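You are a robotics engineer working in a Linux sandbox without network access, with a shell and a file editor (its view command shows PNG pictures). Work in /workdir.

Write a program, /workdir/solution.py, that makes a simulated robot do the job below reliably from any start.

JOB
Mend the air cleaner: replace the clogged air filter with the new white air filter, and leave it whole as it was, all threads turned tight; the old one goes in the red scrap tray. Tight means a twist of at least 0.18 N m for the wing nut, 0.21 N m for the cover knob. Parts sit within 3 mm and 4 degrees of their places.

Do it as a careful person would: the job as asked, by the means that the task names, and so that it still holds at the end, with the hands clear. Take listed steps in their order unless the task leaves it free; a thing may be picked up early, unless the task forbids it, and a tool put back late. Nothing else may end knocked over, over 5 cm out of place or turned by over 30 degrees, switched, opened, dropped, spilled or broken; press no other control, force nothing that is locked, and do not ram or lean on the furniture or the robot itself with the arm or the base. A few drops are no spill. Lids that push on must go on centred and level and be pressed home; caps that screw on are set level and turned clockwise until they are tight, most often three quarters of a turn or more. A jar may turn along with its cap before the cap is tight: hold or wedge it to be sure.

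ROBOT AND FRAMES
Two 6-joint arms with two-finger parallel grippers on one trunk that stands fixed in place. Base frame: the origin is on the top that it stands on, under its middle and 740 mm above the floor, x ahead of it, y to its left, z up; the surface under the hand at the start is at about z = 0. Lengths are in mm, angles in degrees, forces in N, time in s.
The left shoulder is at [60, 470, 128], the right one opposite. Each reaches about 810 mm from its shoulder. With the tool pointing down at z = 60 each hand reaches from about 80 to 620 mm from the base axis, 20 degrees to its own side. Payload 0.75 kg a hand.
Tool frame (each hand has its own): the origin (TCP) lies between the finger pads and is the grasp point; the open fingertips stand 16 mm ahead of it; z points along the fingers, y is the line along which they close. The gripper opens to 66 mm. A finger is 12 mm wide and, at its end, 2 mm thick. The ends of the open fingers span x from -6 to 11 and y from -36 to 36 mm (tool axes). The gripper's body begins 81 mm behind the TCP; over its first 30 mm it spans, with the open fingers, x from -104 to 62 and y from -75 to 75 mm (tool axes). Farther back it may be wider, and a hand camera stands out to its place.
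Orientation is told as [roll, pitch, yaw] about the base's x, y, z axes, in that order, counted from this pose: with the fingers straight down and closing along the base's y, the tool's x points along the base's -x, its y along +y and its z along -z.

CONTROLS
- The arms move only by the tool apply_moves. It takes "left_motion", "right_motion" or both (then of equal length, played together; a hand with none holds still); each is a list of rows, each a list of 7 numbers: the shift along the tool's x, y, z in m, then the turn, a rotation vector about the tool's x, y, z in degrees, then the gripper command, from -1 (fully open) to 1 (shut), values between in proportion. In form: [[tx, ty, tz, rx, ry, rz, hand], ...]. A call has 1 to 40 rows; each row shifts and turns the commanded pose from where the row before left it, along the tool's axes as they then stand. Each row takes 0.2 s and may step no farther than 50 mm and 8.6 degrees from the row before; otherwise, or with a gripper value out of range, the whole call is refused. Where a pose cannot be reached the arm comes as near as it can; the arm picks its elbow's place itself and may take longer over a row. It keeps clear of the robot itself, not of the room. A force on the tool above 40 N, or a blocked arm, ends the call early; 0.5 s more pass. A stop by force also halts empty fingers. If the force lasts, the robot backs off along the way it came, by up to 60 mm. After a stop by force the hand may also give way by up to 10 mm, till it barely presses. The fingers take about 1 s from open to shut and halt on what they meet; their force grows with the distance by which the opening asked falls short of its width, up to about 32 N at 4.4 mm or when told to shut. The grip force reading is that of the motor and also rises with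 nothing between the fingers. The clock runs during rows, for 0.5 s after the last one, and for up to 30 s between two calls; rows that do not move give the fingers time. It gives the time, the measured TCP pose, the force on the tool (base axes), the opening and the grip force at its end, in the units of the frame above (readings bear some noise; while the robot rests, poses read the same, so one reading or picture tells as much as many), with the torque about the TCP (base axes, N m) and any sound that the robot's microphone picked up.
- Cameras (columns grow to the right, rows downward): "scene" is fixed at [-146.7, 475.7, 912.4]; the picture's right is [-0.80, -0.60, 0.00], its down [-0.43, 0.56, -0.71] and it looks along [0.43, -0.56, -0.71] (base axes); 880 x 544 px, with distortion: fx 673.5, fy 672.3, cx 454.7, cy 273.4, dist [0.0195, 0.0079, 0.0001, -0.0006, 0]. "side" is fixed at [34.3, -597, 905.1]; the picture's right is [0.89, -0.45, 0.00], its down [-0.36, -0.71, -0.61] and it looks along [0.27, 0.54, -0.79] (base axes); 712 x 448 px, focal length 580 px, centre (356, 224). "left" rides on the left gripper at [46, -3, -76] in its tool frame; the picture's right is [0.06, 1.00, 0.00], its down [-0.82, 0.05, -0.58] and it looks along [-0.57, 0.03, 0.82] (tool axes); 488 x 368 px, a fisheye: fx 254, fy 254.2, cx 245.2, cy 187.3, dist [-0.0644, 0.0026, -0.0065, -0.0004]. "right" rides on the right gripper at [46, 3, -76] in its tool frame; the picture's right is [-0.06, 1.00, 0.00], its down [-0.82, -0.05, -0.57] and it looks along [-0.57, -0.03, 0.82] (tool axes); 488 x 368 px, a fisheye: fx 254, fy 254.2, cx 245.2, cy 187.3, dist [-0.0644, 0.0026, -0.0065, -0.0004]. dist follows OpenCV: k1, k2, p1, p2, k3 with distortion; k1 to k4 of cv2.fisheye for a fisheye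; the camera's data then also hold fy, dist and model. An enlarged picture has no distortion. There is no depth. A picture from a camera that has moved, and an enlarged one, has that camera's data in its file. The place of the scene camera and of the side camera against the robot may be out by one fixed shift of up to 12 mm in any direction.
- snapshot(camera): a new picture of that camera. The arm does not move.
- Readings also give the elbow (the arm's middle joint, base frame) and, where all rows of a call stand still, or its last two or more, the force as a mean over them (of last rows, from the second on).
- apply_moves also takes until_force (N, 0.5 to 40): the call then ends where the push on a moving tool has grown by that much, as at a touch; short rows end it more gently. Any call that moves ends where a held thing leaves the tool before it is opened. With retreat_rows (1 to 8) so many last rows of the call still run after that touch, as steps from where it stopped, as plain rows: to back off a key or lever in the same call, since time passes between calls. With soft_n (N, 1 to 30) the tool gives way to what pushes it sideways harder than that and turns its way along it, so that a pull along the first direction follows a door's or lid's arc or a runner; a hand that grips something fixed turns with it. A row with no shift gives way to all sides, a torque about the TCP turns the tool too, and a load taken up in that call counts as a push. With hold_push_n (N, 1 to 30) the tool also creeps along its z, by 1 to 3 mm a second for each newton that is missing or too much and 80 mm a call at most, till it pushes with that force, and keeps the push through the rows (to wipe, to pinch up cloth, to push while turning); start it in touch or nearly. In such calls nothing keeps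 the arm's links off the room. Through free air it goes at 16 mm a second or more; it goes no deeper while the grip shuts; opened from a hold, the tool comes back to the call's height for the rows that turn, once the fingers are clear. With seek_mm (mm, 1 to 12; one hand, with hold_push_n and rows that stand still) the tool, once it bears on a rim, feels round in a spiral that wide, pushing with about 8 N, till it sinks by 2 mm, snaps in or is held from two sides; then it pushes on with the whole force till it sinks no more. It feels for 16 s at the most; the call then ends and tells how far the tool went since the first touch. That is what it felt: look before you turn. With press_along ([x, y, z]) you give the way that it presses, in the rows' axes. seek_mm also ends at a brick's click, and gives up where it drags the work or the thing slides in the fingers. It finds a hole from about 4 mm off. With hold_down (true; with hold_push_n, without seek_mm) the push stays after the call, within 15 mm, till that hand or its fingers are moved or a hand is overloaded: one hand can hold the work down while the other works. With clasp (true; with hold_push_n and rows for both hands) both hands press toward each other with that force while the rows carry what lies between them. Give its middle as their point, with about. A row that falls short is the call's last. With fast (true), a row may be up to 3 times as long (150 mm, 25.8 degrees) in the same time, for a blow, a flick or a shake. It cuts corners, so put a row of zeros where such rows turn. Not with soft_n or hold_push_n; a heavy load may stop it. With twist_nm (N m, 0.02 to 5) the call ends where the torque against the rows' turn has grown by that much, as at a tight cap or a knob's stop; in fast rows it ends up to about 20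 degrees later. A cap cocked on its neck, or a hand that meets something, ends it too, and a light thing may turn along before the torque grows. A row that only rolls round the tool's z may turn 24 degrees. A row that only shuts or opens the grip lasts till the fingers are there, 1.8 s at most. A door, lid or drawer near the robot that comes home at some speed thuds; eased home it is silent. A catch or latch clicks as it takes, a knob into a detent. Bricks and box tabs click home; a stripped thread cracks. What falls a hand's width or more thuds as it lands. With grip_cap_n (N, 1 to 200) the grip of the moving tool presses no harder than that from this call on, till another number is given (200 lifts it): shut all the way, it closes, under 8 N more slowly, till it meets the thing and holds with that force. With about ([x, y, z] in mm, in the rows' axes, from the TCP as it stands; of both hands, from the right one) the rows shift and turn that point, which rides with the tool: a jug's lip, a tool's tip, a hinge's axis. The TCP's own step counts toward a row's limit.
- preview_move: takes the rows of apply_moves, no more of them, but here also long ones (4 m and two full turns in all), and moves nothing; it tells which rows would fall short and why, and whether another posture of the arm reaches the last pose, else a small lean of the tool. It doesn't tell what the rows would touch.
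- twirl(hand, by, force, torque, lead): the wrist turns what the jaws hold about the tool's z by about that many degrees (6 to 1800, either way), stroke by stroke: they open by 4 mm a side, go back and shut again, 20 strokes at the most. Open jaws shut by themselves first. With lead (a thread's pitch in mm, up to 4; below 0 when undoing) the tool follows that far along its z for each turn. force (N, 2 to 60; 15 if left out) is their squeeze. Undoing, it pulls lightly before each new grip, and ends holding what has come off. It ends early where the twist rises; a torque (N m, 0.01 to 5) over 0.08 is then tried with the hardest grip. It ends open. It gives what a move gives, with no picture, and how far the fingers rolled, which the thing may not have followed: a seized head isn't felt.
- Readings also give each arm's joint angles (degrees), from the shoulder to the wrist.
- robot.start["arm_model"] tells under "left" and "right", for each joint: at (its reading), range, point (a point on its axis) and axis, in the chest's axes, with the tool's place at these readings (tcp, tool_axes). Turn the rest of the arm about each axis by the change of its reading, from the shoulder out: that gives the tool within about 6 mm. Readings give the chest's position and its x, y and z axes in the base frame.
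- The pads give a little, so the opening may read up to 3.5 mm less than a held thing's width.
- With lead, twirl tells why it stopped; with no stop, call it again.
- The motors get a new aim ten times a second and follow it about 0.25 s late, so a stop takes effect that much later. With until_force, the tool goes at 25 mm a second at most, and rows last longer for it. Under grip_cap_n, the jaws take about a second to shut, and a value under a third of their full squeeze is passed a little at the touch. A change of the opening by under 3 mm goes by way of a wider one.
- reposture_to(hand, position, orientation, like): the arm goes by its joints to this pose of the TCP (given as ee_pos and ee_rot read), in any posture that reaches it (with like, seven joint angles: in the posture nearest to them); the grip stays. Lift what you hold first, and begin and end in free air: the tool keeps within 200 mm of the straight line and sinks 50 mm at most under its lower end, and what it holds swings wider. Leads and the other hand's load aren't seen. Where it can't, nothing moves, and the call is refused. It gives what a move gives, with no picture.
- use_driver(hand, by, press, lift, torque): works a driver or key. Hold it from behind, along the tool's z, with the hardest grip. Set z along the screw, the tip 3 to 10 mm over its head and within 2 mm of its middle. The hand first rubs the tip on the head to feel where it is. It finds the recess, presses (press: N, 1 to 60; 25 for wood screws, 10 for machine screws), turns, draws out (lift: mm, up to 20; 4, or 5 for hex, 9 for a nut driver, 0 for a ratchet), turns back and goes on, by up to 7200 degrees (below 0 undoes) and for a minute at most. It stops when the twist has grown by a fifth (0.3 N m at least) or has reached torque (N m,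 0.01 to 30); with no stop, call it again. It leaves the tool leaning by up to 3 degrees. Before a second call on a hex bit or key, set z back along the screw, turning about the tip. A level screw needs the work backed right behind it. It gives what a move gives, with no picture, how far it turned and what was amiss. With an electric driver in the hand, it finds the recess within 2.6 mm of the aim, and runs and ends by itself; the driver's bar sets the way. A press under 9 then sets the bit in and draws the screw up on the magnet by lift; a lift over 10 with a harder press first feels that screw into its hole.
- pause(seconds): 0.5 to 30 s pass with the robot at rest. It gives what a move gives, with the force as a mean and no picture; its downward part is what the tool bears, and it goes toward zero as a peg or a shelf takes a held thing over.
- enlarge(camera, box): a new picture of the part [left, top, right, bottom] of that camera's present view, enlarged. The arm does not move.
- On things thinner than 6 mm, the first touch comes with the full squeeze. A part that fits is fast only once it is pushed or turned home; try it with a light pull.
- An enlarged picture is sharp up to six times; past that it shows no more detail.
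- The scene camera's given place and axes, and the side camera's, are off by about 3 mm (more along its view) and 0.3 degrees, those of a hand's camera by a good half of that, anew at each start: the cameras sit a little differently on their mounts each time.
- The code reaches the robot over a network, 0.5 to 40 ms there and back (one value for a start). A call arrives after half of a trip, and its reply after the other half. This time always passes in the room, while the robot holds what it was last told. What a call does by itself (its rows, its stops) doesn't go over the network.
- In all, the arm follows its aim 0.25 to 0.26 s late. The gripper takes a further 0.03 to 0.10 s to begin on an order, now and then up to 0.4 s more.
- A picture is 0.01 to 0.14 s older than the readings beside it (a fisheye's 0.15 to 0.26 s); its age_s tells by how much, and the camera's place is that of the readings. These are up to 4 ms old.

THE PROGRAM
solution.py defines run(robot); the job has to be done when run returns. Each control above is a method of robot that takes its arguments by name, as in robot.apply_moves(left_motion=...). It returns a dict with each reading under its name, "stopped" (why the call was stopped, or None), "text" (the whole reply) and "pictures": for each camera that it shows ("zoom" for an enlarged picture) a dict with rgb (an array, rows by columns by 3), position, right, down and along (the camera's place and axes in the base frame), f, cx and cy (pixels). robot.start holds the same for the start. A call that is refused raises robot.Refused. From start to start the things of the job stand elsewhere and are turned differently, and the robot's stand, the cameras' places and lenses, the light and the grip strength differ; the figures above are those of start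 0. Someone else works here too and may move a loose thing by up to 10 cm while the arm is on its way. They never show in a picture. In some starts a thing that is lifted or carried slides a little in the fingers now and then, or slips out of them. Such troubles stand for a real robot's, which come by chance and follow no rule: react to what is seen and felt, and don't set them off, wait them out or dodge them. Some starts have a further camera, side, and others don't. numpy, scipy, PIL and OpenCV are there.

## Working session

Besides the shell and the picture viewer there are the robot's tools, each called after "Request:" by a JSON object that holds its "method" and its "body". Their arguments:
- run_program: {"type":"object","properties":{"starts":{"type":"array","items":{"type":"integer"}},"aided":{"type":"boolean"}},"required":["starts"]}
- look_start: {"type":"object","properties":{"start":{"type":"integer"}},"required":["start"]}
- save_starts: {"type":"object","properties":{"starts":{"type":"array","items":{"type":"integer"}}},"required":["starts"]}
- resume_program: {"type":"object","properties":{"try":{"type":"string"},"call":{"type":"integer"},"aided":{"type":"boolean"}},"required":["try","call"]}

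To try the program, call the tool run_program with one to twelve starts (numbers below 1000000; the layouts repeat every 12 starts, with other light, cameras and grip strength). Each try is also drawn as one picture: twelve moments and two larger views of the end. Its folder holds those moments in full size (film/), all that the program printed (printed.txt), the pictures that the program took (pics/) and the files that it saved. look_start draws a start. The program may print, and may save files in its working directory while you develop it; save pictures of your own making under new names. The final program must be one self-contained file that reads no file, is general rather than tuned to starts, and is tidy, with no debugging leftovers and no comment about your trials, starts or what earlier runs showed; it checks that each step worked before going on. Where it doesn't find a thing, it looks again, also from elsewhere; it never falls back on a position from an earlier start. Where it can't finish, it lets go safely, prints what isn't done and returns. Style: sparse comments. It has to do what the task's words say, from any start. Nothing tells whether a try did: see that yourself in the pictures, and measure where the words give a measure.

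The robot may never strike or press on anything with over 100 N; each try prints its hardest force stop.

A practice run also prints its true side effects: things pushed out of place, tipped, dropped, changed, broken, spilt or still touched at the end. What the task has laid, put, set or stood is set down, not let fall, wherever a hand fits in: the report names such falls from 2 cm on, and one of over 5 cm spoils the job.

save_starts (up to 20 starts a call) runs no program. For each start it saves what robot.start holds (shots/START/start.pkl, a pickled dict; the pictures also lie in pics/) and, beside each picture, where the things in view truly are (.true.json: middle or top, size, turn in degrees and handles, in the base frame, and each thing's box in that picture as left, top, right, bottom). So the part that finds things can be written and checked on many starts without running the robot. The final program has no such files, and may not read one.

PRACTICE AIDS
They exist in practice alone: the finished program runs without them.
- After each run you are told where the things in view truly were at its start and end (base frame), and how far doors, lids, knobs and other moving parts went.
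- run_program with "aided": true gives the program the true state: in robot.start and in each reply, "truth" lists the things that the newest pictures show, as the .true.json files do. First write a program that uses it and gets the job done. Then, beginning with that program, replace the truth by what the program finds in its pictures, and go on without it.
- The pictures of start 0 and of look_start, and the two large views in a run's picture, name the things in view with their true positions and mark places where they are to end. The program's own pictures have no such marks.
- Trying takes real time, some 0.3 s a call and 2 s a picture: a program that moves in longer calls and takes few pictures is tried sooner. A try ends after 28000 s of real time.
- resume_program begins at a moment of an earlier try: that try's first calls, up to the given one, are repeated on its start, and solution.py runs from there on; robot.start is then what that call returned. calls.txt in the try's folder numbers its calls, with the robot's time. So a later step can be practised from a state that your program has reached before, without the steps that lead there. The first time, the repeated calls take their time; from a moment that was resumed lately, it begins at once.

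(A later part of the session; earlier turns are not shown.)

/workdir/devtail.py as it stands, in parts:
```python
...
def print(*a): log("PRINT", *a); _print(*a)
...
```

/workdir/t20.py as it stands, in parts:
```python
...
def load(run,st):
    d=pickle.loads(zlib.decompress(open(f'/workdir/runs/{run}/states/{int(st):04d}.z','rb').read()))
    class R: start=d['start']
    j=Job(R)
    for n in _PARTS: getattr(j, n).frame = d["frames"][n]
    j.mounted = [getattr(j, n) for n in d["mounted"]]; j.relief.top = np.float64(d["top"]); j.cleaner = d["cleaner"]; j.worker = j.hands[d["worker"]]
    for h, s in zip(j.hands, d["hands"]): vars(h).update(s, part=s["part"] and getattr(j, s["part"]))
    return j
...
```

```bash
cd /workdir && cat src/a_geom.py src/b_models.py src/c_vision.py src/c_zmap.py
```

```text
"""Replace the filter of the air cleaner.

The hand cameras are matched against models of the cleaner and its parts. That tells where a hand truly is and
how a part sits in it, so each part can be brought onto the stud although the arm readings are off.
Lengths are in mm, angles in degrees, poses are 4 x 4 matrices.
"""
from collections import namedtuple
from contextlib import suppress
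from dataclasses import dataclass

import cv2
import numpy as np
from scipy.ndimage import gaussian_filter1d
from scipy.spatial.transform import Rotation

UP = np.array([0.0, 0.0, 1.0])
DOWN = np.diag([-1.0, 1.0, -1.0])


class Failure(Exception):
    """The job cannot go on."""


class Mishap(Exception):
    """A step went wrong and can be tried again."""


# ---------------------------------------------------------------- geometry

def norm(v):
    return np.linalg.norm(v, axis=-1)


def unit(v):
    return v / (norm(v)[..., None] + 1e-12)


def wrap(angle, period=360.0):
    return (angle + period / 2) % period - period / 2


def turn(vector):
    return Rotation.from_rotvec(vector, degrees=True).as_matrix()


def turn_vector(matrix):
    return Rotation.from_matrix(matrix).as_rotvec(degrees=True)


def swing(a, b):
    """The shortest turn that takes direction a to direction b."""
    axis = np.cross(a, b)
    return turn(unit(axis) * np.degrees(np.arctan2(norm(axis), a @ b)))


def bearing(v):
    return np.degrees(np.arctan2(v[1], v[0]))


def pose(position=(0, 0, 0), rotation=np.eye(3)):
    out = np.eye(4)
    out[:3, :3], out[:3, 3] = rotation, position
    return out


def upright(position, yaw=0.0):
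    return pose(position, turn(UP * yaw))


def shifted(frame, shift):
    return pose(frame[:3, 3] + shift, frame[:3, :3])


def inverse(frame):
    return pose(-frame[:3, :3].T @ frame[:3, 3], frame[:3, :3].T)


def carry(frame, points):
    return np.asarray(points, float) @ frame[:3, :3].T + frame[:3, 3]


def apart(a, b):
    """How far two frames lie apart, seen from above."""
    return norm((a - b)[:2, 3])


def tilt_of(frame):
    return np.degrees(np.arccos(min(1.0, abs(frame[2, 2]))))


def nudged(frame, change):
    """The frame shifted, and turned about its own origin, by a change given in the base's axes."""
    return pose(frame[:3, 3] + change[:3], turn(change[3:]) @ frame[:3, :3])


def change_between(start, end):
    return np.r_[end[:3, 3] - start[:3, 3], turn_vector(end[:3, :3] @ start[:3, :3].T)]


def line(start, end, step=30.0):
    """Poses that lead straight from start to end, a row apart."""
    change = change_between(start, end)
    count = int(max(norm(change[:3]) / step, norm(change[3:]) / 7)) + 1
    return [nudged(start, change * (k + 1) / count) for k in range(count)]


# ---------------------------------------------------------------- models

# Colour of a surface against its surroundings, as weights of red, green and blue.
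ANY = np.zeros(3)
LIGHT = np.full(3, 1 / 3)
DARK = -LIGHT
RED = np.array([0.7, -0.7, 0.0])
ORANGE = np.array([0.7, 0.0, -0.7])
BRASS = np.array([0.3, 0.5, -0.8])

# A shape is a list of convex pieces. Later pieces hide earlier ones, and one without colour only hides.
# Brass pieces make one body, with no edges between them.
Piece = namedtuple("Piece", "points colour")


def revolve(*profile, n=60):
    angle = np.arange(n) * 2 * np.pi / n
    return np.vstack([np.c_[r * np.cos(angle), r * np.sin(angle), np.full(n, z)] for r, z in profile])


def block(xs, ys, zs):
    return np.array([(x, y, z) for x in xs for y in ys for z in zs], float)


def lobed(*profile):
    points = revolve(*profile, n=72)
    points[:, :2] *= 1 + 0.08 * np.cos(6 * np.arctan2(points[:, 1:2], points[:, :1]))
    return points


def wing(sign):
    outline = ((7, 2.4), (15.2, 4.6), (16.2, 6), (17.7, 15.4), (17.1, 17.3), (16, 17.9), (11.4, 17.9), (6, 10))
    return np.array([(sign * x, y, z) for y in (-1.85, 1.85) for x, z in outline])


def fingers(width):
    outline = ((8, 0, 17), (-1.2, 0, 17), (-14, 0, -58), (13, 0, -58), (9, 3, 17), (17, 45, -25), (-14, 45, -58))
    return [Piece(np.array([(x, sign * (width / 2 + y), z) for x, y, z in outline]), None) for sign in (-1, 1)]


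def fingertips(width):
    """The tips and far edges of the fingers' inner faces, which stand out against the bench."""
    outline = ((8, 17), (-1.2, 17), (-6.3, -15), (8, -15))
    faces = [Piece(np.array([(x, y, z) for x, z in outline]), DARK) for y in (-width / 2, width / 2)]
    return faces + fingers(width + 3)


def placed(shape, frame):
    return [Piece(carry(frame, points), colour) for points, colour in shape]


def blank(shape):
    return [Piece(points, None) for points, _ in shape]


STUD_TIP = 172.5
BASE = [Piece(block((-50, 50), (-120, 70), (0, 6)), ORANGE),
        Piece(block((-38, 38), (-105, -92), (6, 65)), None),
        Piece(block((-29, 29), (-93, 0), (20, 58)), None),
        Piece(revolve((45, 68), (45, 78)), DARK)]
STUD = [Piece(revolve((3, 160), (3, 171.5), (1.9, STUD_TIP), n=20), ANY), Piece(revolve((1.9, STUD_TIP)), ANY)]
FILTER_BODY = [Piece(revolve((27, 0), (27, 2)), ANY), Piece(revolve((25, 3), (25, 47)), None)]
OLD_FILTER = FILTER_BODY + [Piece(revolve((27, 48), (27, 50)), ANY), Piece(revolve((15.3, 50)), ANY)]
NEW_FILTER = FILTER_BODY + [Piece(revolve((27, 48), (27, 50)), LIGHT), Piece(revolve((15.3, 50)), DARK)]
PLATE = [Piece(revolve((28, 0), (28, 2)), ANY), Piece(revolve((11, 2), (11, 13)), ANY),
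         Piece(revolve((11, 13)), ANY), Piece(revolve((4.5, 13)), ANY)]
NUT = [Piece(revolve((7.8, 0), (6.9, 10.1)), BRASS), Piece(revolve((4.2, 10.1)), -BRASS),
       Piece(wing(1), BRASS), Piece(wing(-1), BRASS)]
COVER = [Piece(revolve((39.9, 0), (39.9, 64), (36.5, 68)), RED), Piece(revolve((39.9, 64)), ANY),
         Piece(revolve((26, 67.5), (26, 86.7), (24.5, 88)), ANY), Piece(revolve((4, 88)), DARK)]
KNOB = [Piece(lobed((14.9, 8.6), (14.8, 18.3), (12.7, 21)), ANY), Piece(revolve((6.25, 21)), ORANGE),
        Piece(revolve((3.2, 21)), DARK)]
TRAY = [Piece(np.vstack([revolve((8, 0), (12, 35), n=24) + at for at in block((-47, 47), (-62, 62), [0])]), RED)]


# ---------------------------------------------------------------- vision

def white_balance(rgb):
    """Channel gains that make the bench grey."""
    pixels = rgb[::3, ::3].reshape(-1, 3) + 1.0
    level = pixels.mean(1)
    pixels = pixels[(level >= np.percentile(level, 55)) & (level <= np.percentile(level, 97))]
    chroma = pixels / pixels.mean(1, keepdims=True)
    grey = np.median(chroma, 0)
    for _ in range(3):
        spread = np.abs(chroma - grey).max(1)
        grey = np.median(chroma[spread <= np.median(spread)], 0)
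    return 1 / grey


def camera_pose(picture):
    u, _, v = np.linalg.svd(np.array([picture["right"], picture["down"], picture["along"]], float).T)
    return pose(picture["position"], u @ v)


class View:
    """A picture with its lens and the pose of its camera."""

    def __init__(self, picture, gains, frame):
        self.image = (picture["rgb"] * gains).astype(np.float32)
        self.frame = frame
        self.focal = np.array([picture["f"], picture.get("fy", picture["f"])])
        self.centre = np.array([picture["cx"], picture["cy"]]) - 0.5
        self.fisheye = picture.get("model") == "fisheye"
        self.dist = np.zeros(5)
        self.dist[:len(picture.get("dist", ()))] = picture.get("dist", ())
        self.size = np.array(self.image.shape[1::-1])
        self.hidden = np.zeros(self.size[::-1], np.uint8)

    def project(self, points):
        local = carry(inverse(self.frame), points)
        k = self.dist
        if self.fisheye:
            radius = norm(local[..., :2]) + 1e-9
            t = np.minimum(np.arctan2(radius, local[..., 2]), 1.3)
            flat = local[..., :2] * (t * np.polyval([k[3], k[2], k[1], k[0], 1], t * t) / radius)[..., None]
        else:
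            flat = local[..., :2] / np.maximum(local[..., 2:], 1.0)
            flat = flat * np.polyval([k[4], k[1], k[0], 1], np.minimum((flat ** 2).sum(-1), 1.0))[..., None]
        return np.clip(self.centre + self.focal * flat, -2e4, 2e4)

    def inside(self, pixels, margin=3):
        ok = ((pixels >= margin) & (pixels <= self.size - 1 - margin)).all(-1)
        return ok & (norm((pixels - self.centre) / self.focal) < 0.98) if self.fisheye else ok

    def pick(self, image, pixels):
        pixels = np.clip(np.rint(pixels), 0, self.size - 1).astype(int)
        return image[pixels[..., 1], pixels[..., 0]]

    def sample(self, pixels, image=None):
        pixels = pixels.astype(np.float32)
        return cv2.remap(self.image if image is None else image, pixels[..., 0], pixels[..., 1], cv2.INTER_LINEAR,
                         borderMode=cv2.BORDER_REPLICATE)

    def outline(self, points):
        """Indices and pixels of the points that bound a convex piece."""
        pixels = self.project(points)
        order = cv2.convexHull(pixels.astype(np.float32), returnPoints=False)[:, 0]
        return order, pixels[order]

    def hide(self, shape, mask=None):
        """Adds the pixels that a shape covers to a mask."""
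        mask = self.hidden if mask is None else mask
        for points, _ in shape:
            hull = np.rint(self.outline(points)[1]).astype(np.int32)
            cv2.fillConvexPoly(mask, hull, 1)
            cv2.polylines(mask, [hull], True, 1, 3)


def model_edges(view, shape, frame, masked=True):
    """Visible edge samples of a shape: its own points, pixels, outward normals and colours of the inside."""
    mask, found = view.hidden * np.uint8(masked), []
    for points, colour in shape[::-1]:
        solid = carry(frame, points)
        if colour is not None:
            order, corners = view.outline(solid)
            sides = np.roll(corners, -1, 0) - corners
            run = np.r_[0, np.cumsum(norm(sides))]
            at = np.linspace(0, run[-1], int(np.clip(run[-1] / 4, 8, 200)), endpoint=False)
            samples = np.column_stack([np.interp(at, run, c) for c in points[np.r_[order, order[0]]].T])
            normals = unit(sides[np.searchsorted(run[:-1], at, "right") - 1])[:, ::-1] * [1, -1]
            pixels = view.project(carry(frame, samples))
            ok = view.inside(pixels, 5) & (view.pick(mask, pixels) == 0)
            if colour is BRASS:
                body = np.zeros_like(mask)
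                view.hide(placed([p for p in shape if p.colour is BRASS and p.points is not points], frame), body)
                ok &= view.pick(body, pixels) == 0
            found.append((samples[ok], pixels[ok], normals[ok], np.tile(colour, (ok.sum(), 1))))
        view.hide([Piece(solid, None)], mask)
    return [np.concatenate(column) for column in zip(*found)]


def contrast(difference, colours):
    return np.where(colours.any(-1), (difference * colours).sum(-1), norm(difference) / 1.7)


def nearest_edges(view, pixels, normals, colours, reach):
    """Offset and strength of the best matching picture edge along each normal."""
    steps = np.arange(-reach - 3, reach + 3.01, 0.5)
    line = pixels[:, None] + steps[None, :, None] * normals[:, None]
    along = (normals[:, ::-1] * [1, -1])[:, None]
    profile = sum(view.sample(line + k * along) for k in (-1.5, 0, 1.5)) / 3
    slope = 2 * gaussian_filter1d(profile, 1.6, axis=1, order=1)
    edge = contrast(-slope, colours[:, None])
    peak = (edge >= np.roll(edge, 1, 1)) & (edge > np.roll(edge, -1, 1)) & (np.abs(steps) <= reach)
    score = np.where(peak, edge * (1 - 0.5 * (steps / reach) ** 2), -1)
    best, rows = np.clip(score.argmax(1), 1, len(steps) - 2), np.arange(len(pixels))
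    a, b, c = (edge[rows, best + k] for k in (-1, 0, 1))
    return steps[best] + 0.25 * np.clip((a - c) / (a - 2 * b + c - 1e-9), -1, 1), np.where(score[rows, best] > 0, b, 0)


Match = namedtuple("Match", "frame quality")
FAIR, GOOD, SURE = 0.45, 0.6, 0.78


def fit(view, shape, guess, slack, reach=16):
    """The pose near guess at which the shape's edges lie on those of an enlarged picture.

    slack tells how far the guess may be off along and about the shape's axes, reach the same in pixels.
    quality is the share of the visible edges that were met.
    """
    pivot = UP * 0.75 * max(points[:, 2].max() for points, _ in shape)
    stiffness = np.diag(0.7 / np.square(slack))
    frame, total = guess, np.zeros(6)
    for span in [*np.geomspace(reach, 3, 2 + int(2 * np.log2(reach / 3))), 3]:
        points, pixels, normals, colours = model_edges(view, shape, frame)
        if len(points) < 15:
            return Match(guess, 0.0)
        offset, strength = nearest_edges(view, pixels, normals, colours, span)
        pull = np.stack([((view.project(carry(frame, points + 0.1 * e)) - pixels) * normals).sum(1) * 10
                         for e in np.eye(3)], 1)
        jacobian = np.c_[pull, np.radians(np.cross(points - pivot, pull))]
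        trust, miss = np.clip((strength - 1) / 4, 0, 1), offset
        for scale in np.geomspace(span / 2, span / 7, 6):
            weighted = jacobian.T * (trust / (1 + (miss / scale) ** 2) * (3 / span) ** 1.5)
            step = np.linalg.solve(weighted @ jacobian + stiffness, weighted @ offset - stiffness @ total)
            miss = offset - jacobian @ step
        total += step
        frame = frame @ pose(pivot + step[:3], turn(step[3:])) @ pose(-pivot)
    return Match(frame, np.mean((np.abs(miss) < 1.0) & (strength > 1.5)))


def best(matches):
    return max(matches, key=lambda match: match.quality)


def best_fit(view, shape, guesses, slack, reach=16):
    return best(fit(view, shape, guess, slack, reach) for guess in guesses)


def scan(view, shape, area, step, yaws=(0,), wanted=None, keep=4):
    """The upright poses within area (two corners on the bench) at which the picture is most like the shape."""
    offsets = block(np.arange(-10, 11) * step, np.arange(-10, 11) * step, [0])
    smooth, found = cv2.GaussianBlur(view.image, (0, 0), 1.2), []
    for seed in block(*(np.arange(low + 10 * step, high + 10 * step, 21 * step) for low, high in zip(*area)), [0]):
        centre = view.project(seed)
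        if not view.inside(centre, -40):
            continue
        if wanted is not None and (view.pick(view.image, view.project(seed + offsets + 30 * UP)) @ wanted).max() < 20:
            continue
        gap = 1 + 0.7 * step * view.focal[0] / norm(seed - view.frame[:3, 3])
        for yaw in yaws:
            frame = upright(seed, yaw)
            edges = model_edges(view, shape, frame, masked=False)
            if len(edges[0]) < 15:
                continue
            points, _, normals, colours = (column[::1 + len(edges[0]) // 70] for column in edges)
            pixels = view.project(carry(frame, points) + offsets[:, None])
            seen = view.inside(pixels) & (view.pick(view.hidden, pixels) == 0)
            difference = view.sample(pixels - gap * normals, smooth) - view.sample(pixels + gap * normals, smooth)
            score = (np.clip(contrast(difference, colours) / 15, -0.5, 1) * seen).mean(1)
            found.append((score.max(), shifted(frame, offsets[score.argmax()])))
    kept = []
    for _, frame in sorted(found, key=lambda item: -item[0]):
        if sum(apart(frame, other) < 4 * step for other in kept) < min(len(yaws), 2):
            kept.append(frame)
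    return kept[:keep]


def bare_bench(view):
    """The pixels that show nothing but the bench top."""
    image = cv2.GaussianBlur(view.image, (0, 0), 1.3) + 5
    level = image.mean(2)
    rough = np.hypot(*np.gradient(np.log(level))) > 0.016
    plain = ~rough & (np.ptp(image, axis=2) < 0.13 * level)
    count, labels = cv2.connectedComponents(cv2.erode(np.uint8(plain), np.ones((3, 3))), connectivity=4)
    pixels = view.project(block(np.arange(50, 500, 10), np.arange(-500, 500, 10), [0]))
    votes = np.bincount(view.pick(labels, pixels[view.inside(pixels)]), minlength=count + 1)[1:count]
    if votes.sum() < 250:
        return np.zeros(level.shape, bool)
    levels = np.bincount(labels.ravel(), level.ravel())[1:] / np.bincount(labels.ravel())[1:]
    usual = np.median(np.repeat(levels, votes))
    bare = np.r_[False, (votes >= 250) & (np.abs(np.log(levels / usual)) < 0.22)][labels]
    return cv2.morphologyEx(np.uint8(bare & (level > 0.55 * usual)), cv2.MORPH_CLOSE, np.ones((3, 3))) > 0


class Relief:
    """For each cell of the bench, the height above which some camera has seen free air."""

    STEP = 10
    CORNER = np.array([-150, -700])

    def __init__(self):
        self.cells = block(*(np.arange(low, 700, self.STEP) for low in self.CORNER), [0]).reshape(-1, 140, 3)
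        self.top = np.full(self.cells.shape[:2], 270.0)

    def carve(self, view):
        bare = bare_bench(view) & (view.hidden == 0)
        for z in range(0, 270, 15):
            pixels = view.project(self.cells + z * UP)
            free = view.inside(pixels) & view.pick(bare, pixels)
            self.top[free] = np.minimum(self.top[free], z)

    def occupy(self, place, radius, height):
        near = norm((self.cells - place)[..., :2]) < radius
        self.top[near] = np.maximum(self.top[near], height)

    def heights(self, shapes, margin):
        """A lookup of the height of things within margin of points, with these shapes added."""
        top = self.top.copy()
        for points, _ in shapes:
            cells = np.rint((points[:, 1::-1] - self.CORNER[::-1]) / self.STEP).astype(np.int32)
            top = np.maximum(top, cv2.fillConvexPoly(np.zeros_like(top), cv2.convexHull(cells), points[:, 2].max()))
        size = 2 * round(margin / self.STEP) + 1
        top = cv2.dilate(top, cv2.getStructuringElement(cv2.MORPH_ELLIPSE, (size, size)))

        def lookup(points):
            cells = np.clip(np.rint((points[..., :2] - self.CORNER) / self.STEP), 0, np.array(top.shape) - 1)
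            return top[cells[..., 0].astype(int), cells[..., 1].astype(int)]
        return lookup
```

```bash
cd /workdir && cat lg.sh t35.py; ls runs | tail -30; ls runs/022_start111/states runs/022_start115/states; W=170 ./lg.sh 022_start111 0 9999 '> |PRINT' | head -80
```

```text
#!/bin/bash
# lg.sh run from to [grep -E pattern]
awk -v a=$2 -v b=$3 '{n=substr($1,2)+0; if (n>=a && n<=b) print}' runs/$1/log.txt | grep -v "look: $" | grep -E "${4:-.}" | sed -E 's/  +/ /g; s/\[ /[/g; s/ \]/]/g; s/([0-9]\.[0-9])[0-9]+/\1/g; s/d\[-?0\. -?0\. -?0\.\] //; s/ r-?0 / /; s/ view [0-9]+//; s/stopped in row ([0-9]+) \([a-z]+ hand\): /STOP\1 /; s/; the commanded pose.*//; s/, /,/g; s/ rows//' | cut -c1-${W:-170}
import glob,re,numpy as np,collections
np.set_printoptions(precision=2,suppress=True,linewidth=170)
D=collections.defaultdict(list); T=collections.defaultdict(list); N=collections.defaultdict(list)
for f in sorted(glob.glob('runs/022_*/log.txt')+glob.glob('runs/020_*/log.txt')+glob.glob('runs/019_*/log.txt')):
    if '019_start112' in f: continue
    anchor=None; part=None
    for l in open(f):
        m=re.search(r'> put_on (.*)',l)
        if m: part=m[1].strip(); N[part].append([f[5:17],0]); 
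        if part and 'feel: True' in l and N[part][-1][1]>=0: N[part][-1][1]+=1
        if part and 'inspect' in l: part=None
        m=re.search(r'observe: err \[([^\]]*)\] q(\d+)(.*)',l)
        if not m: continue
        e=np.array(m[1].split(),float)
        if 'held' not in m[3]: anchor=e; continue
        z=float(re.search(r'held \[([^\]]*)\]',m[3])[1].split()[2])
        D[part,'low' if z<120 else 'high'].append((f[5:17],e-anchor))
for k,v in D.items():
    a=np.array([x[1] for x in v]); print(k,len(a),'mean',a.mean(0),'rms',np.sqrt((a**2).mean(0)))
    r=np.hypot(a[:,0],a[:,1]); worst={}
    for (n,_),x in zip(v,r): worst[n]=max(worst.get(n,0),x)
    print('    worst',[(n,round(x,1)) for n,x in sorted(worst.items(),key=lambda t:-t[1])[:6]])
for k,v in N.items(): print(k,[x for x in v if x[1]>1])
020_start126
020_start127
020_start128
020_start129
020_start130
020_start131
021_start108
021_start110
021_start111
021_start112
021_start113
021_start114
021_start115
021_start116
021_start117
021_start118
021_start119
021_start121
022_start108
022_start110
022_start111
022_start112
022_start115
022_start116
022_start120
022_start121
022_start127
022_start129
022_start130
022_start131
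runs/022_start111/states:
0026.z
0125.z
0154.z
0300.z
0331.z
0378.z
0441.z
0523.z
0595.z
0645.z
0683.z
0694.z
0741.z
0922.z
0971.z

runs/022_start115/states:
0026.z
0127.z
0154.z
0289.z
0320.z
0371.z
0405.z
0439.z
0613.z
0697.z
0795.z
[2 0] > find new filter
[4 0] > find scrap tray
[26 28] > remove cover knob
[26 28] > take_off cover knob
[32 34] > undo left cover knob 6.9
[113 160] > set_down left 
[125 180] > remove cover
[125 180] > take_off cover
[140 202] > set_down left 
[154 224] > remove wing nut
[154 224] > take_off wing nut
[160 233] > undo left wing nut 6.4
[287 404] > set_down left 
[300 426] > remove filter plate
[300 426] > take_off filter plate
[317 449] > set_down left 
[331 471] > scrap clogged filter
[331 471] > take_off clogged filter
[350 499] > fetch left clogged filter
[350 499] > sight left scrap tray
[356 507] > set_down left 
[369 524] > sight left clogged filter
[372 527] > sight left scrap tray
[378 533] > install new filter
[378 533] > fetch left new filter
[378 533] > pick_up left new filter
[378 533] > sight left new filter
[395 555] > put_on new filter
[441 630] PRINT Trying again: the new filter does not go onto the stud
[441 630] > install new filter
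[441 630] > fetch left new filter
[441 630] > put_on new filter
[523 745] PRINT Trying again: the new filter does not go onto the stud
[523 745] > install new filter
[523 745] > fetch left new filter
[523 745] > put_on new filter
[595 846] PRINT Trying again: the new filter does not go onto the stud
[595 846] > install new filter
[595 846] > fetch left new filter
[595 846] > put_on new filter
[645 924] PRINT Trying again: the new filter does not go onto the stud
[645 924] > install new filter
[645 924] > fetch left new filter
[645 924] > put_on new filter
[683 975] PRINT Trying again: the new filter slipped
[686 980] > locate left new filter
[689 982] > install new filter
[694 986] PRINT new filter: 1.3 mm off its seat
[694 986] > install filter plate
[694 986] > fetch left filter plate
[694 986] > pick_up left filter plate
[694 986] > sight left filter plate
[711 1010] > put_on filter plate
[741 1050] PRINT filter plate: 1.1 mm off its seat
[741 1050] > install wing nut
[741 1050] > fetch left wing nut
[741 1050] > pick_up left wing nut
[741 1050] > sight left wing nut
[758 1074] > put_on wing nut
[922 1307] PRINT wing nut: 0.5 mm off its seat,tight at 0.3 N m
[922 1307] > install cover
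[922 1307] > fetch left cover
[922 1307] > pick_up left cover
[922 1307] > sight left cover
[943 1333] > put_on cover
[971 1372] PRINT cover: 1.5 mm off its seat
[971 1372] > install cover knob
[971 1372] > fetch left cover knob
[971 1372] > pick_up left cover knob
[971 1372] > sight left cover knob
[984 1391] > put_on cover knob
[1099 1572] PRINT cover knob: 1.0 mm off its seat,tight at 0.4 N m
[1099 1572] > withdraw
[1099 1572] > retreat left
[1103 1578] > retreat right
```

```bash
cd /workdir && W=190 ./lg.sh 022_start111 393 470 'observe|feel|approach|look|PRINT'; echo; W=190 ./lg.sh 022_start111 741 800 'observe|feel|approach|look|PRINT|inspect'
```

```text
[393 552] feel: False z 45.4
[401 562] look: in hand [2.6 0.6 42.8] tilt [0.7 -0.2] yaw -165.0 q74 (wide) TRUE [155.0,18.0] foot 184.0 yaw 48.0 tilt 1
[401 562] observe: err [-5.2 -5.3 2.1 -1.5 -0.6 -4.2] q93 held [-5.1 -2.2 186.1] tilt [-0.2 -1.3] yaw 17.7
[407 572] approach: miss [0.0 -0.0 -2.4 0.3 0.0 -0.0] lag [-1.9 -0.8 -7.1 2.2 2.4 -0.7]
[409 573] look: in hand [2.6 0.6 42.9] tilt [0.7 -0.2] yaw -164.8 q73 (wide) TRUE [161.0,21.0] foot 180.0 yaw 48.0 tilt 0
[409 573] observe: err [-4.6 -5.0 1.9 -1.6 -0.7 -4.2] q91 held [0.4 0.1 181.4] tilt [-0.0 0.2] yaw 17.4
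[411 580] feel: True z 125.3 foot 82.4
[416 587] approach: miss [-0.3 -0.3 -0.3 0.2 -0.0 -0.0] lag [-3.7 1.4 7.0 1.0 2.3 -0.7]
[418 588] look: in hand [2.6 0.7 42.9] tilt [0.7 -0.2] yaw -163.8 q73 (wide) TRUE [161.0,21.0] foot 179.0 yaw 48.0 tilt 1
[418 588] observe: err [-4.8 -5.1 2.2 -1.5 -0.7 -4.1] q90 held [0.0 0.1 180.1] tilt [0.0 0.3] yaw 16.7
[420 596] feel: True z 126.2 foot 83.3
[426 605] approach: miss [-0.6 -0.1 -0.1 0.2 0.0 0.1] lag [-2.3 1.0 2.4 1.6 2.2 -0.4]
[428 606] look: in hand [2.6 0.7 42.8] tilt [0.6 -0.2] yaw -163.3 q74 (wide) TRUE [161.0,21.0] foot 178.0 yaw 49.0 tilt 0
[428 606] observe: err [-4.8 -4.9 1.9 -1.6 -0.7 -4.2] q90 held [0.5 0.2 179.3] tilt [-0.0 0.2] yaw 16.9
[430 612] feel: True z 125.6 foot 82.7
[436 622] approach: miss [0.0 0.5 -0.7 0.1 -0.0 0.2] lag [-3.4 1.3 2.4 1.4 2.4 -0.5]
[438 623] look: in hand [2.6 0.8 42.9] tilt [0.6 -0.2] yaw -161.6 q75 (wide) TRUE [160.0,20.0] foot 179.0 yaw 50.0 tilt 0
[438 623] observe: err [-4.8 -5. 2.1 -1.5 -0.7 -4.1] q91 held [-0.1 -0.5 180.3] tilt [-0.0 0.1] yaw 15.7
[440 629] feel: True z 132.8 foot 89.9
[441 630] PRINT Trying again: the new filter does not go onto the stud
[444 632] look: in hand [3.1 0.8 53.8] tilt [0.4 0.1] yaw -163.0 q76 (wide) TRUE [157.0,22.0] foot 178.0 yaw 48.0 tilt 0
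[444 632] observe: err [-4.9 -4.9 1.7 -1.6 -0.6 -4.1] q91 held [-3.1 2.2 179.2] tilt [-0.0 -0.1] yaw 16.0
[449 640] approach: miss [0.1 -0.3 -1.7 0.1 -0. -0.0] lag [-1.1 -1.6 -4.2 2.4 2.4 -0.7]
[451 641] look: in hand [3.1 0.9 53.9] tilt [0.4 0.1] yaw -162.3 q76 (wide) TRUE [160.0,20.0] foot 180.0 yaw 46.0 tilt 0
[451 641] observe: err [-4.8 -5.2 1.9 -1.5 -0.6 -4.2] q91 held [-0.2 -0.0 181.1] tilt [0. 0.1] yaw 13.5
[453 648] feel: True z 135.5 foot 81.6
[458 656] approach: miss [-0.1 -0.1 -0.0 -0.0 0.0 -0.2] lag [-1.4 0.0 6.6 1. 2.4 -0.7]
[460 657] look: in hand [3.1 0.9 53.9] tilt [0.4 0.1] yaw -161.7 q76 (wide) TRUE [161.0,21.0] foot 178.0 yaw 47.0 tilt 0
[460 657] observe: err [-5.0 -4.9 1.9 -1.6 -0.7 -4.1] q91 held [0.1 0.5 179.6] tilt [-0.1 -0.0] yaw 13.9
[463 664] feel: True z 134.9 foot 81.1

[741 1050] observe: err [-4.7 -5.0 1.5 -1.6 -0.6 -4.2] q86
[741 1050] inspect: filter plate [-0.2 0.7 122.7] tilt [0.1 0.0] yaw 8.0 q80 TRUE [160.0,21.0] foot 122.0 yaw -82.0 tilt 0
[741 1050] PRINT filter plate: 1.1 mm off its seat
[748 1062] feel: False z 58.4
[754 1069] approach: miss [-0.8 0.2 -0.8 -0.0 -0.0 -0.1] lag [-1.9 -0.3 2.3 0.1 -0.5 0.0]
[756 1072] feel: False z 22.3
[764 1084] look: in hand [3.3 0.3 18.7] tilt [-0.9 -1.9] yaw -178.9 q90 TRUE [161.0,18.0] foot 192.0 yaw 31.0 tilt 2
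[764 1084] observe: err [-4.9 -5.2 1.8 -1.5 -0.5 -4.1] q90 held [1.0 -2.1 192.8] tilt [-0.8 -3.7] yaw 31.5
[769 1092] approach: miss [-0.3 -0.2 1.1 0.0 0.1 -0.1] lag [-2.3 1.7 6.1 -0.6 0.0 -0.0]
[771 1093] look: in hand [3.3 0.3 18.5] tilt [-0.7 -2.2] yaw -178.8 q88 TRUE [161.0,21.0] foot 177.0 yaw 32.0 tilt 2
[771 1093] observe: err [-4.6 -5.0 1.7 -1.6 -0.8 -4.2] q88 held [0.5 0.6 178.5] tilt [-0.1 -0.0] yaw 32.4
[775 1099] approach: miss [0.3 -0.5 -0.8 0.1 0.0 -0.0] lag [-3.7 0.4 1.4 -0.2 0.4 -0.2]
[777 1100] look: in hand [3.3 0.2 18.7] tilt [-1.1 -1.3] yaw -178.7 q95 TRUE [160.0,21.0] foot 179.0 yaw 32.0 tilt 2
[777 1100] observe: err [-4.6 -5.0 1.7 -1.5 -0.8 -4.2] q88 held [-0.2 0.4 180.0] tilt [-0.8 0.6] yaw 32.2
[779 1104] feel: True z 161.7 foot 143.0
[782 1106] observe: err [-4.5 -4.9 1.8 -1.6 -0.8 -4.2] q87
[782 1106] inspect: wing nut [0.0 -0.0 142.3] tilt [-0.0 0.3] yaw 32.2 q91 TRUE [160.0,20.0] foot 142.0 yaw 32.0 tilt 0
[784 1110] approach: miss [0.0 0.3 -0.9 0.2 -0.0 0.1] lag [-2.9 0.5 -5.9 0.8 0.3 -0.0]
[791 1120] observe: err [-5.4 -4.7 1.7 -1.7 -0.9 -4.3] q84
[791 1120] inspect: wing nut [-0.0 0. 141.7] tilt [-0.3 0.4] yaw 121.9 q85 TRUE [160.0,20.0] foot 142.0 yaw 122.0 tilt 0
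[796 1129] approach: miss [0.4 1.0 -0.9 -0.0 0.0 0.1] lag [-2.6 0.4 -6.7 0.6 0.4 -0.0]
```

```bash
cd /workdir && W=190 ./lg.sh 022_start115 0 9999 '> install|PRINT' ;  W=190 ./lg.sh 022_start115 613 800 'observe|feel|approach|look|PRINT|inspect|> put' | tail -75; python3 t35.py
```

```text
[371 529] > install new filter
[405 576] PRINT new filter: 0.8 mm off its seat
[405 576] > install filter plate
[439 623] PRINT filter plate: 0.9 mm off its seat
[439 623] > install wing nut
[613 882] PRINT wing nut: 0.8 mm off its seat,tight at 0.3 N m
[613 882] > install cover
[697 993] PRINT Trying again: the cover does not go onto the stud
[697 993] > install cover
[795 1113] PRINT cover: 0.8 mm off its seat
[795 1113] > install cover knob
[911 1294] PRINT cover knob: 0.9 mm off its seat,tight at 0.4 N m
[645 929] observe: err [2.8 3.3 4.2 -1.3 0.4 0.2] q90 held [-0.4 0.2 95.2] tilt [-0.1 0.1] yaw -15.2
[651 939] approach: miss [-0.0 -0.7 0.3 -0.0 -0.0 0.1] lag [-1.1 -0.3 -2.0 0.2 0.0 -0.0]
[653 940] look: in hand [3.4 5.5 88.9] tilt [-0.5 -1.3] yaw -120.2 q99 TRUE [260.0,20.0] foot 92.0 yaw -107.0 tilt 1
[653 940] observe: err [0.5 5. 3.8 -1.3 -0.1 0.1] q78 held [-1.2 2.5 93.4] tilt [-0.6 -0.0] yaw -15.5
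[658 948] approach: miss [0.1 0.4 -0.6 0.1 -0.0 0.0] lag [-2.0 -0.3 -1.6 0.4 0.3 -0.3]
[660 949] look: in hand [3.5 5.5 88.9] tilt [-0.5 -1.3] yaw -120.3 q98 TRUE [261.0,18.0] foot 93.0 yaw -106.0 tilt 2
[660 949] observe: err [-0.4 6.0 3.7 -1.3 -0.5 0.1] q78 held [-1.0 0.7 94.6] tilt [-0.2 0.0] yaw -14.8
[662 952] approach: miss [-0.0 -0.2 -0.5 0.0 0.0 -0.0] lag [-1.9 -0.2 -3.5 0.5 0.5 -0.3]
[664 953] look: in hand [3.5 5.5 88.9] tilt [-0.6 -1.3] yaw -120.5 q97 TRUE [262.0,17.0] foot 93.0 yaw -106.0 tilt 2
[664 953] observe: err [-0.5 6.0 3.9 -1.3 -0.5 0.1] q81 held [-0.2 0.1 94.9] tilt [0.0 0.0] yaw -14.7
[666 956] feel: True z 178.4 foot 89.4
[672 964] approach: miss [-0.0 -0.2 2. -0.3 -0.1 0.] lag [-2.1 0.5 4.6 -0.3 -0.2 -0.2]
[674 965] look: in hand [3.5 5.5 88.9] tilt [-0.5 -1.3] yaw -120.5 q98 TRUE [262.0,17.0] foot 90.0 yaw -106.0 tilt 2
[674 965] observe: err [-0.0 5.9 3.6 -1.3 -0.3 0.1] q80 held [0.1 0.6 92.2] tilt [0.2 -0.3] yaw -14.8
[676 968] feel: True z 176.6 foot 87.6
[680 973] approach: miss [-0.2 -0.1 0.1 -0.1 0.0 -0.0] lag [-1.7 0.1 -5.1 0.4 0.1 -0.3]
[682 974] look: in hand [3.4 5.5 88.9] tilt [-0.5 -1.2] yaw -120.3 q98 TRUE [262.0,17.0] foot 92.0 yaw -106.0 tilt 1
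[682 974] observe: err [-0.4 5.9 3.6 -1.4 -0.5 0.1] q74 held [0.0 0.2 93.8] tilt [-0.2 0.0] yaw -15.1
[685 978] feel: True z 176.1 foot 87.1
[692 988] approach: miss [-0.1 -0.0 0.9 -0.2 -0.2 -0.0] lag [-2.9 -0.2 2.0 -0.3 -0.0 -0.5]
[694 989] look: in hand [3.5 5.5 88.9] tilt [-0.5 -1.3] yaw -120.4 q98 TRUE [262.0,17.0] foot 92.0 yaw -106.0 tilt 2
[694 989] observe: err [0.0 6.1 3.6 -1.4 -0.4 0.1] q79 held [0.0 0.6 93.4] tilt [0.3 -0.2] yaw -14.6
[696 992] feel: True z 176.4 foot 87.4
[697 993] PRINT Trying again: the cover does not go onto the stud
[697 993] > put_on cover
[700 995] look: in hand [3.5 5.5 88.9] tilt [-0.5 -1.3] yaw -120.6 q98 TRUE [262.0,15.0] foot 197.0 yaw -107.0 tilt 5
[700 995] observe: err [-0.1 5.9 3.6 -1.7 -0.1 -0.1] q100 held [0.5 -6.7 201.9] tilt [-2.0 4.9] yaw -14.7
[705 1003] approach: miss [0.3 0.0 0.2 1.0 0.4 -0.] lag [-3.2 2.4 7.9 -0.9 -0.2 -0.4]
[707 1004] look: in hand [3.5 5.5 88.9] tilt [-0.5 -1.3] yaw -120.3 q96 TRUE [262.0,17.0] foot 178.0 yaw -106.0 tilt 1
[707 1004] observe: err [0.1 5.6 3.2 -1.7 -0.2 -0.1] q100 held [0.1 -2.0 179.2] tilt [-0.4 1.0] yaw -14.8
[708 1008] feel: False z 192.4 foot 103.5
[712 1015] approach: miss [-0.1 -0.1 -0.3 0.0 0.0 -0.0] lag [-1.9 -0.4 -4.1 0.4 0.3 -0.2]
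[714 1016] look: in hand [3.5 5.5 88.9] tilt [-0.5 -1.3] yaw -120.2 q98 TRUE [262.0,18.0] foot 93.0 yaw -106.0 tilt 1
[714 1016] observe: err [-0.2 6.1 3.2 -1.6 -0.3 0.1] q73 held [0.0 1.0 94.1] tilt [-0.2 -0.0] yaw -14.4
[719 1024] approach: miss [0.1 0.7 0.3 -0.1 -0.1 -0.1] lag [-1.4 0.3 -0.4 -0.1 0.0 -0.4]
[721 1025] look: in hand [3.4 5.5 88.9] tilt [-0.5 -1.3] yaw -120.0 q98 TRUE [262.0,16.0] foot 93.0 yaw -106.0 tilt 2
[721 1025] observe: err [-1.1 6.5 3.4 -1.6 -0.7 0.1] q74 held [-0.7 -0. 94.1] tilt [-0.1 -0.2] yaw -14.5
[723 1028] approach: miss [-0.1 0.1 0.7 0.0 0.1 0.0] lag [-2.7 0.1 0.7 -0.1 0.2 -0.3]
[725 1029] look: in hand [3.5 5.5 88.9] tilt [-0.5 -1.3] yaw -120.2 q97 TRUE [263.0,16.0] foot 92.0 yaw -106.0 tilt 2
[725 1029] observe: err [-0.4 6.4 3.4 -1.6 -0.4 0.1] q76 held [0.4 -0.1 93.6] tilt [0.1 -0.0] yaw -14.5
[729 1035] approach: miss [-0.2 -0.0 0.3 -0.0 -0.0 0.1] lag [-2.2 0.6 5.2 -0.6 -0.2 -0.3]
[731 1036] look: in hand [3.4 5.5 88.9] tilt [-0.5 -1.3] yaw -120.1 q98 TRUE [262.0,17.0] foot 93.0 yaw -106.0 tilt 2
[731 1036] observe: err [-0.4 6.4 3.3 -1.6 -0.4 0.1] q79 held [0.0 0.3 94.1] tilt [0.0 -0.0] yaw -14.8
[733 1039] feel: True z 176.4 foot 87.5
[738 1046] approach: miss [-0.7 -0. 0.2 -0.0 0.1 0.1] lag [-2.6 -0.0 -3.5 0.3 0.4 -0.0]
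[740 1047] look: in hand [3.5 5.5 88.9] tilt [-0.5 -1.3] yaw -120.2 q98 TRUE [263.0,17.0] foot 93.0 yaw -106.0 tilt 1
[740 1047] observe: err [0.1 6.4 3.5 -1.6 -0.3 0.1] q75 held [1.2 0.1 94.0] tilt [0.0 -0.1] yaw -14.6
[744 1054] approach: miss [-0.2 0.2 -0.0 -0.1 -0.2 0.1] lag [-1.9 0.7 0.8 -0.1 -0.1 -0.0]
[746 1055] look: in hand [3.4 5.5 88.9] tilt [-0.5 -1.3] yaw -120.1 q97 TRUE [262.0,17.0] foot 92.0 yaw -106.0 tilt 2
[746 1055] observe: err [-0.5 6.6 3.4 -1.5 -0.5 0.1] q75 held [-0.6 0.4 93.7] tilt [-0.0 -0.1] yaw -14.7
[750 1061] approach: miss [0.0 -0.2 1.0 -0.0 -0.1 0.2] lag [-2.1 0.5 1.6 -0.2 -0.1 0.0]
[752 1062] look: in hand [3.5 5.5 88.9] tilt [-0.5 -1.3] yaw -120.2 q98 TRUE [262.0,17.0] foot 92.0 yaw -106.0 tilt 2
[752 1062] observe: err [-1. 6.5 3.4 -1.5 -0.7 0.2] q77 held [-0.5 0.2 93.3] tilt [-0.0 -0.] yaw -14.6
[753 1064] approach: miss [0.0 -0.1 -0.6 0.1 0.0 0.0] lag [-2.1 0.4 0.9 -0.1 -0.0 0.1]
[755 1065] look: in hand [3.5 5.5 88.9] tilt [-0.5 -1.3] yaw -120.3 q98 TRUE [263.0,17.0] foot 93.0 yaw -106.0 tilt 2
[755 1065] observe: err [-0.4 6.5 3.6 -1.5 -0.5 0.2] q80 held [0.3 0.1 95.1] tilt [0.0 0.0] yaw -14.5
[757 1067] feel: True z 177.5 foot 88.6
[762 1074] approach: miss [-0.3 -0.0 -0.2 -0.0 0.1 -0.0] lag [-1.5 -0.1 -3.5 0.4 0.3 -0.1]
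[764 1076] look: in hand [3.5 5.5 88.9] tilt [-0.5 -1.3] yaw -120.4 q98 TRUE [263.0,17.0] foot 93.0 yaw -106.0 tilt 2
[764 1076] observe: err [-0.7 6.3 3.5 -1.6 -0.5 0.1] q73 held [0.3 -0.0 94.2] tilt [-0.2 -0.0] yaw -14.5
[767 1079] feel: True z 178.3 foot 89.3
[773 1088] approach: miss [-0.7 -0.3 -1.2 -0.1 -0.0 0.0] lag [-1.4 0.0 -4.6 0.2 0.0 -0.2]
[775 1089] look: in hand [3.5 5.5 88.9] tilt [-0.5 -1.3] yaw -120.1 q98 TRUE [263.0,17.0] foot 94.0 yaw -106.0 tilt 2
[775 1089] observe: err [-0.3 6.2 3.4 -1.6 -0.4 0.1] q75 held [0.7 0.4 95.2] tilt [0.2 -0.0] yaw -14.8
[780 1096] approach: miss [0.1 0.5 -1.1 -0.0 0.0 0.2] lag [-2.4 0.0 3.3 -0.7 -0.3 -0.2]
[782 1098] look: in hand [3.5 5.5 88.9] tilt [-0.5 -1.3] yaw -120.3 q98 TRUE [262.0,17.0] foot 94.0 yaw -106.0 tilt 2
[782 1098] observe: err [2.9 4.2 3.5 -1.7 0.5 0.1] q96 held [1.5 -2.4 95.8] tilt [0.9 0.0] yaw -14.6
[786 1104] approach: miss [0.5 -0.1 -0.2 0.1 0.0 -0.0] lag [-1.5 0.4 5.8 -0.7 -0.3 -0.2]
[788 1105] look: in hand [3.5 5.5 88.9] tilt [-0.5 -1.3] yaw -120.1 q98 TRUE [259.0,19.0] foot 94.0 yaw -106.0 tilt 1
[788 1105] observe: err [3.3 3.9 3.7 -1.6 0.6 0.2] q97 held [-0.2 -0.2 95.0] tilt [0.0 0.0] yaw -14.7
[790 1109] feel: True z 161.2 foot 72.3
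[795 1113] observe: err [3.0 3.3 4.1 -1.2 0.6 0.0] q87
[795 1113] inspect: cover [-0.2 0.6 72.3] tilt [0.0 -0.2] yaw -12.5 q86 TRUE [259.0,20.0] foot 72.0 yaw -106.0 tilt 0
[795 1113] PRINT cover: 0.8 mm off its seat
[800 1121] feel: False z 78.6
('new filter', 'high') 138 mean [-0.17  0.29  0.07 -0.11 -0.08 -0.  ] rms [0.28 0.55 0.25 0.18 0.13 0.19]
    worst [('022_start110', np.float64(1.4)), ('020_start121', np.float64(1.3)), ('020_start120', np.float64(1.2)), ('020_start124', np.float64(1.2)), ('020_start122', np.float64(1.2)), ('019_start109', np.float64(1.2))]
('filter plate', 'high') 117 mean [-0.06  0.34  0.09 -0.08 -0.06 -0.01] rms [0.19 1.12 0.37 0.4  0.14 0.11]
    worst [('020_start122', np.float64(5.6)), ('019_start110', np.float64(4.7)), ('020_start120', np.float64(0.6)), ('020_start126', np.float64(0.5)), ('022_start112', np.float64(0.5)), ('019_start109', np.float64(0.5))]
('wing nut', 'high') 103 mean [ 0.01  0.07  0.02  0.   -0.03 -0.  ] rms [0.17 0.23 0.24 0.1  0.1  0.09]
    worst [('020_start122', np.float64(0.8)), ('019_start111', np.float64(0.7)), ('020_start131', np.float64(0.6)), ('019_start110', np.float64(0.6)), ('019_start108', np.float64(0.5)), ('020_start126', np.float64(0.5))]
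('cover', 'high') 80 mean [-0.16 -0.35  0.39  0.2  -0.1  -0.08] rms [1.27 1.58 0.49 0.39 0.32 0.51]
    worst [('019_start108', np.float64(8.8)), ('019_start119', np.float64(8.0)), ('019_start117', np.float64(4.2)), ('022_start115', np.float64(3.8)), ('019_start114', np.float64(2.8)), ('020_start130', np.float64(2.6))]
('cover', 'low') 93 mean [-0.61  0.43  0.27  0.07 -0.27 -0.05] rms [1.35 1.39 0.44 0.33 0.5  0.09]
    worst [('022_start115', np.float64(5.0)), ('019_start117', np.float64(3.7)), ('020_start130', np.float64(2.7)), ('022_start130', np.float64(1.4)), ('019_start110', np.float64(1.0)), ('022_start116', np.float64(0.9))]
('cover knob', 'high') 110 mean [ 0.05  0.16  0.24 -0.05 -0.02  0.02] rms [0.22 0.28 0.38 0.11 0.1  0.09]
    worst [('020_start122', np.float64(1.1)), ('019_start118', np.float64(0.7)), ('022_start111', np.float64(0.7)), ('022_start127', np.float64(0.7)), ('020_start129', np.float64(0.6)), ('019_start117', np.float64(0.6))]
new filter [['019_start109', 2], ['022_start111', 4], ['022_start111', 3], ['022_start111', 3], ['022_start111', 4]]
filter plate []
wing nut []
cover [['022_start115', 4], ['022_start115', 4]]
cover knob []
```

```bash
cd /workdir && cat sv.py | head -40; grep -n "observe" runs/022_start115/log.txt | sed -n 60,70p | cut -c1-220; python3 - <<'E'
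import pickle
d=pickle.load(open('/workdir/runs/022_start115/fits/0653.pkl','rb'))
print(d.keys(), len(d['fits']), d['focal'], d['centre'])
for k,v in d['truth'].items(): print(k,v)
E
```

```text
"""sv.py run id... : overlays of the fits of these views"""
from dv import *
def loadfit(run,i):
    d=pickle.load(open(f'/workdir/runs/{run}/fits/{int(i):04d}.pkl','rb'))
    im=cv2.imdecode(d['image'],1); v=View(dict(rgb=im,f=d['focal'][0],fy=d['focal'][1],cx=d['centre'][0]+.5,cy=d['centre'][1]+.5),1.0,np.eye(4))
    d['fits']=[([Piece(np.float64(a),b) for a,b in s],F,q,np.unpackbits(h)[:im.shape[0]*im.shape[1]].reshape(im.shape[:2]),vf) for s,F,q,h,vf in d['fits']]
    return v,d
def draw(run,i,scale=1,crop=None):
    v,d=loadfit(run,i); im=cv2.resize((255*(v.image/255)**.75).astype(np.uint8),None,fx=scale,fy=scale,interpolation=cv2.INTER_CUBIC)
    last={}
    for f in d['fits']: last[len(f[0]),len(f[0][0][0])]=f
    for s,F,q,h,vf in last.values():
        v.hidden=h; v.frame=vf; p,px,n,c=model_edges(v,s,F)
        if not len(p): continue
        o,st=nearest_edges(v,px,n,c,3)
        for u,oo,ss in zip(px,o,st): cv2.circle(im,tuple(int(x) for x in ((u+.5)*scale-.5)*8),6,(0,255,0) if abs(oo)<1 and ss>1.5 else (0,80,255),-1,cv2.LINE_AA,3)
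    if crop: im=im[int(crop[1]*scale):int(crop[3]*scale),int(crop[0]*scale):int(crop[2]*scale)].copy()
    cv2.putText(im,f"{run} {i} "+' '.join(f'{f[2]:.2f}' for f in last.values()),(3,16),0,.55,(255,255,0),1,cv2.LINE_AA)
    return im
if __name__=='__main__':
    ims=[];sc=1;crop=None;h=400;cols=4
    for a in sys.argv[1:]:
        if 'start' in a: run=a
        elif a=='z': sc=2; crop=(124,220,364,460); h=480
        elif a[0]=='h': h=int(a[1:])
        elif a[0]=='c': cols=int(a[1:])
        else: ims.append(draw(run,a,sc,crop))
    sheet(ims,cols,h)
850:[682 974]   observe: err [-0.44  5.95  3.67 -1.48 -0.52  0.16] q74 view 682 held [ 0.02  0.25 93.87] tilt [-0.21  0.01] yaw -15.1
864:[694 989]   observe: err [ 0.08  6.15  3.65 -1.49 -0.42  0.14] q79 view 694 held [ 0.07  0.66 93.49] tilt [ 0.3  -0.27] yaw -14.6
875:[700 995]   observe: err [-0.14  5.98  3.68 -1.7  -0.13 -0.12] q100 view 700 held [  0.51  -6.77 201.99] tilt [-2.01  4.92] yaw -14.7
883:[707 1004]   observe: err [ 0.12  5.63  3.29 -1.74 -0.2  -0.12] q100 view 707 held [  0.17  -2.07 179.2 ] tilt [-0.46  1.07] yaw -14.8
892:[714 1016]   observe: err [-0.26  6.15  3.21 -1.65 -0.39  0.12] q73 view 714 held [ 0.02  1.06 94.14] tilt [-0.27 -0.05] yaw -14.4
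900:[721 1025]   observe: err [-1.15  6.57  3.45 -1.65 -0.7   0.19] q74 view 721 held [-0.72 -0.   94.18] tilt [-0.16 -0.21] yaw -14.5
905:[725 1029]   observe: err [-0.49  6.4   3.4  -1.62 -0.45  0.13] q76 view 725 held [ 0.43 -0.14 93.67] tilt [ 0.15 -0.01] yaw -14.5
912:[731 1036]   observe: err [-0.46  6.48  3.39 -1.64 -0.46  0.14] q79 view 731 held [ 0.08  0.35 94.13] tilt [ 0.06 -0.08] yaw -14.8
923:[740 1047]   observe: err [ 0.16  6.48  3.51 -1.61 -0.33  0.15] q75 view 740 held [ 1.2   0.18 94.05] tilt [ 0.07 -0.1 ] yaw -14.6
930:[746 1055]   observe: err [-0.52  6.69  3.44 -1.54 -0.55  0.17] q75 view 746 held [-0.65  0.4  93.77] tilt [-0.02 -0.18] yaw -14.7
937:[752 1062]   observe: err [-1.    6.57  3.49 -1.56 -0.73  0.23] q77 view 752 held [-0.57  0.21 93.34] tilt [-0.06 -0.  ] yaw -14.6
dict_keys(['fits', 'focal', 'centre', 'truth', 'image']) 2 [319.2 319.2] [243.8 381. ]
white air filter {'name': 'white air filter', 'centre': [260.0, 20.0, 97.0], 'size': [54.0, 54.0, 50.0], 'yaw': -156.0, 'tilt': 0, 'foot_top_z': [72.0, 122.0]}
air cleaner cover {'name': 'air cleaner cover', 'centre': [260.0, 20.0, 137.0], 'size': [79.0, 79.0, 88.0], 'yaw': -107.0, 'tilt': 1, 'foot_top_z': [92.0, 182.0]}
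cover knob {'name': 'cover knob', 'centre': [329.0, 174.0, 11.0], 'size': [32.0, 28.0, 21.0], 'yaw': 106.0, 'tilt': 0, 'foot_top_z': [0.0, 21.0]}
red scrap tray {'name': 'red scrap tray', 'centre': [280.0, 400.0, 18.0], 'size': [150.0, 120.0, 35.0], 'yaw': -90.0, 'tilt': 0, 'foot_top_z': [0.0, 35.0]}
leaflet {'name': 'leaflet', 'centre': [652.0, 398.0, 133.0], 'size': [420.0, 193.0, 265.0], 'yaw': -104.0, 'tilt': 0, 'foot_top_z': [0.0, 265.0]}
beige paver {'name': 'beige paver', 'centre': [520.0, -230.0, 12.0], 'size': [82.0, 40.0, 24.0], 'yaw': -82.0, 'tilt': 0, 'foot_top_z': [0.0, 24.0]}
filter plate {'name': 'filter plate', 'centre': [259.0, 20.0, 128.0], 'size': [56.0, 53.0, 13.0], 'yaw': -113.0, 'tilt': 0, 'foot_top_z': [122.0, 135.0]}
wing nut {'name': 'wing nut', 'centre': [260.0, 20.0, 144.0], 'size': [36.0, 16.0, 18.0], 'yaw': -175.0, 'tilt': 0, 'foot_top_z': [135.0, 153.0]}
clogged air filter {'name': 'clogged air filter', 'centre': [277.0, 398.0, 29.0], 'size': [54.0, 54.0, 50.0], 'yaw': 140.0, 'tilt': 0, 'foot_top_z': [4.0, 54.0]}
```

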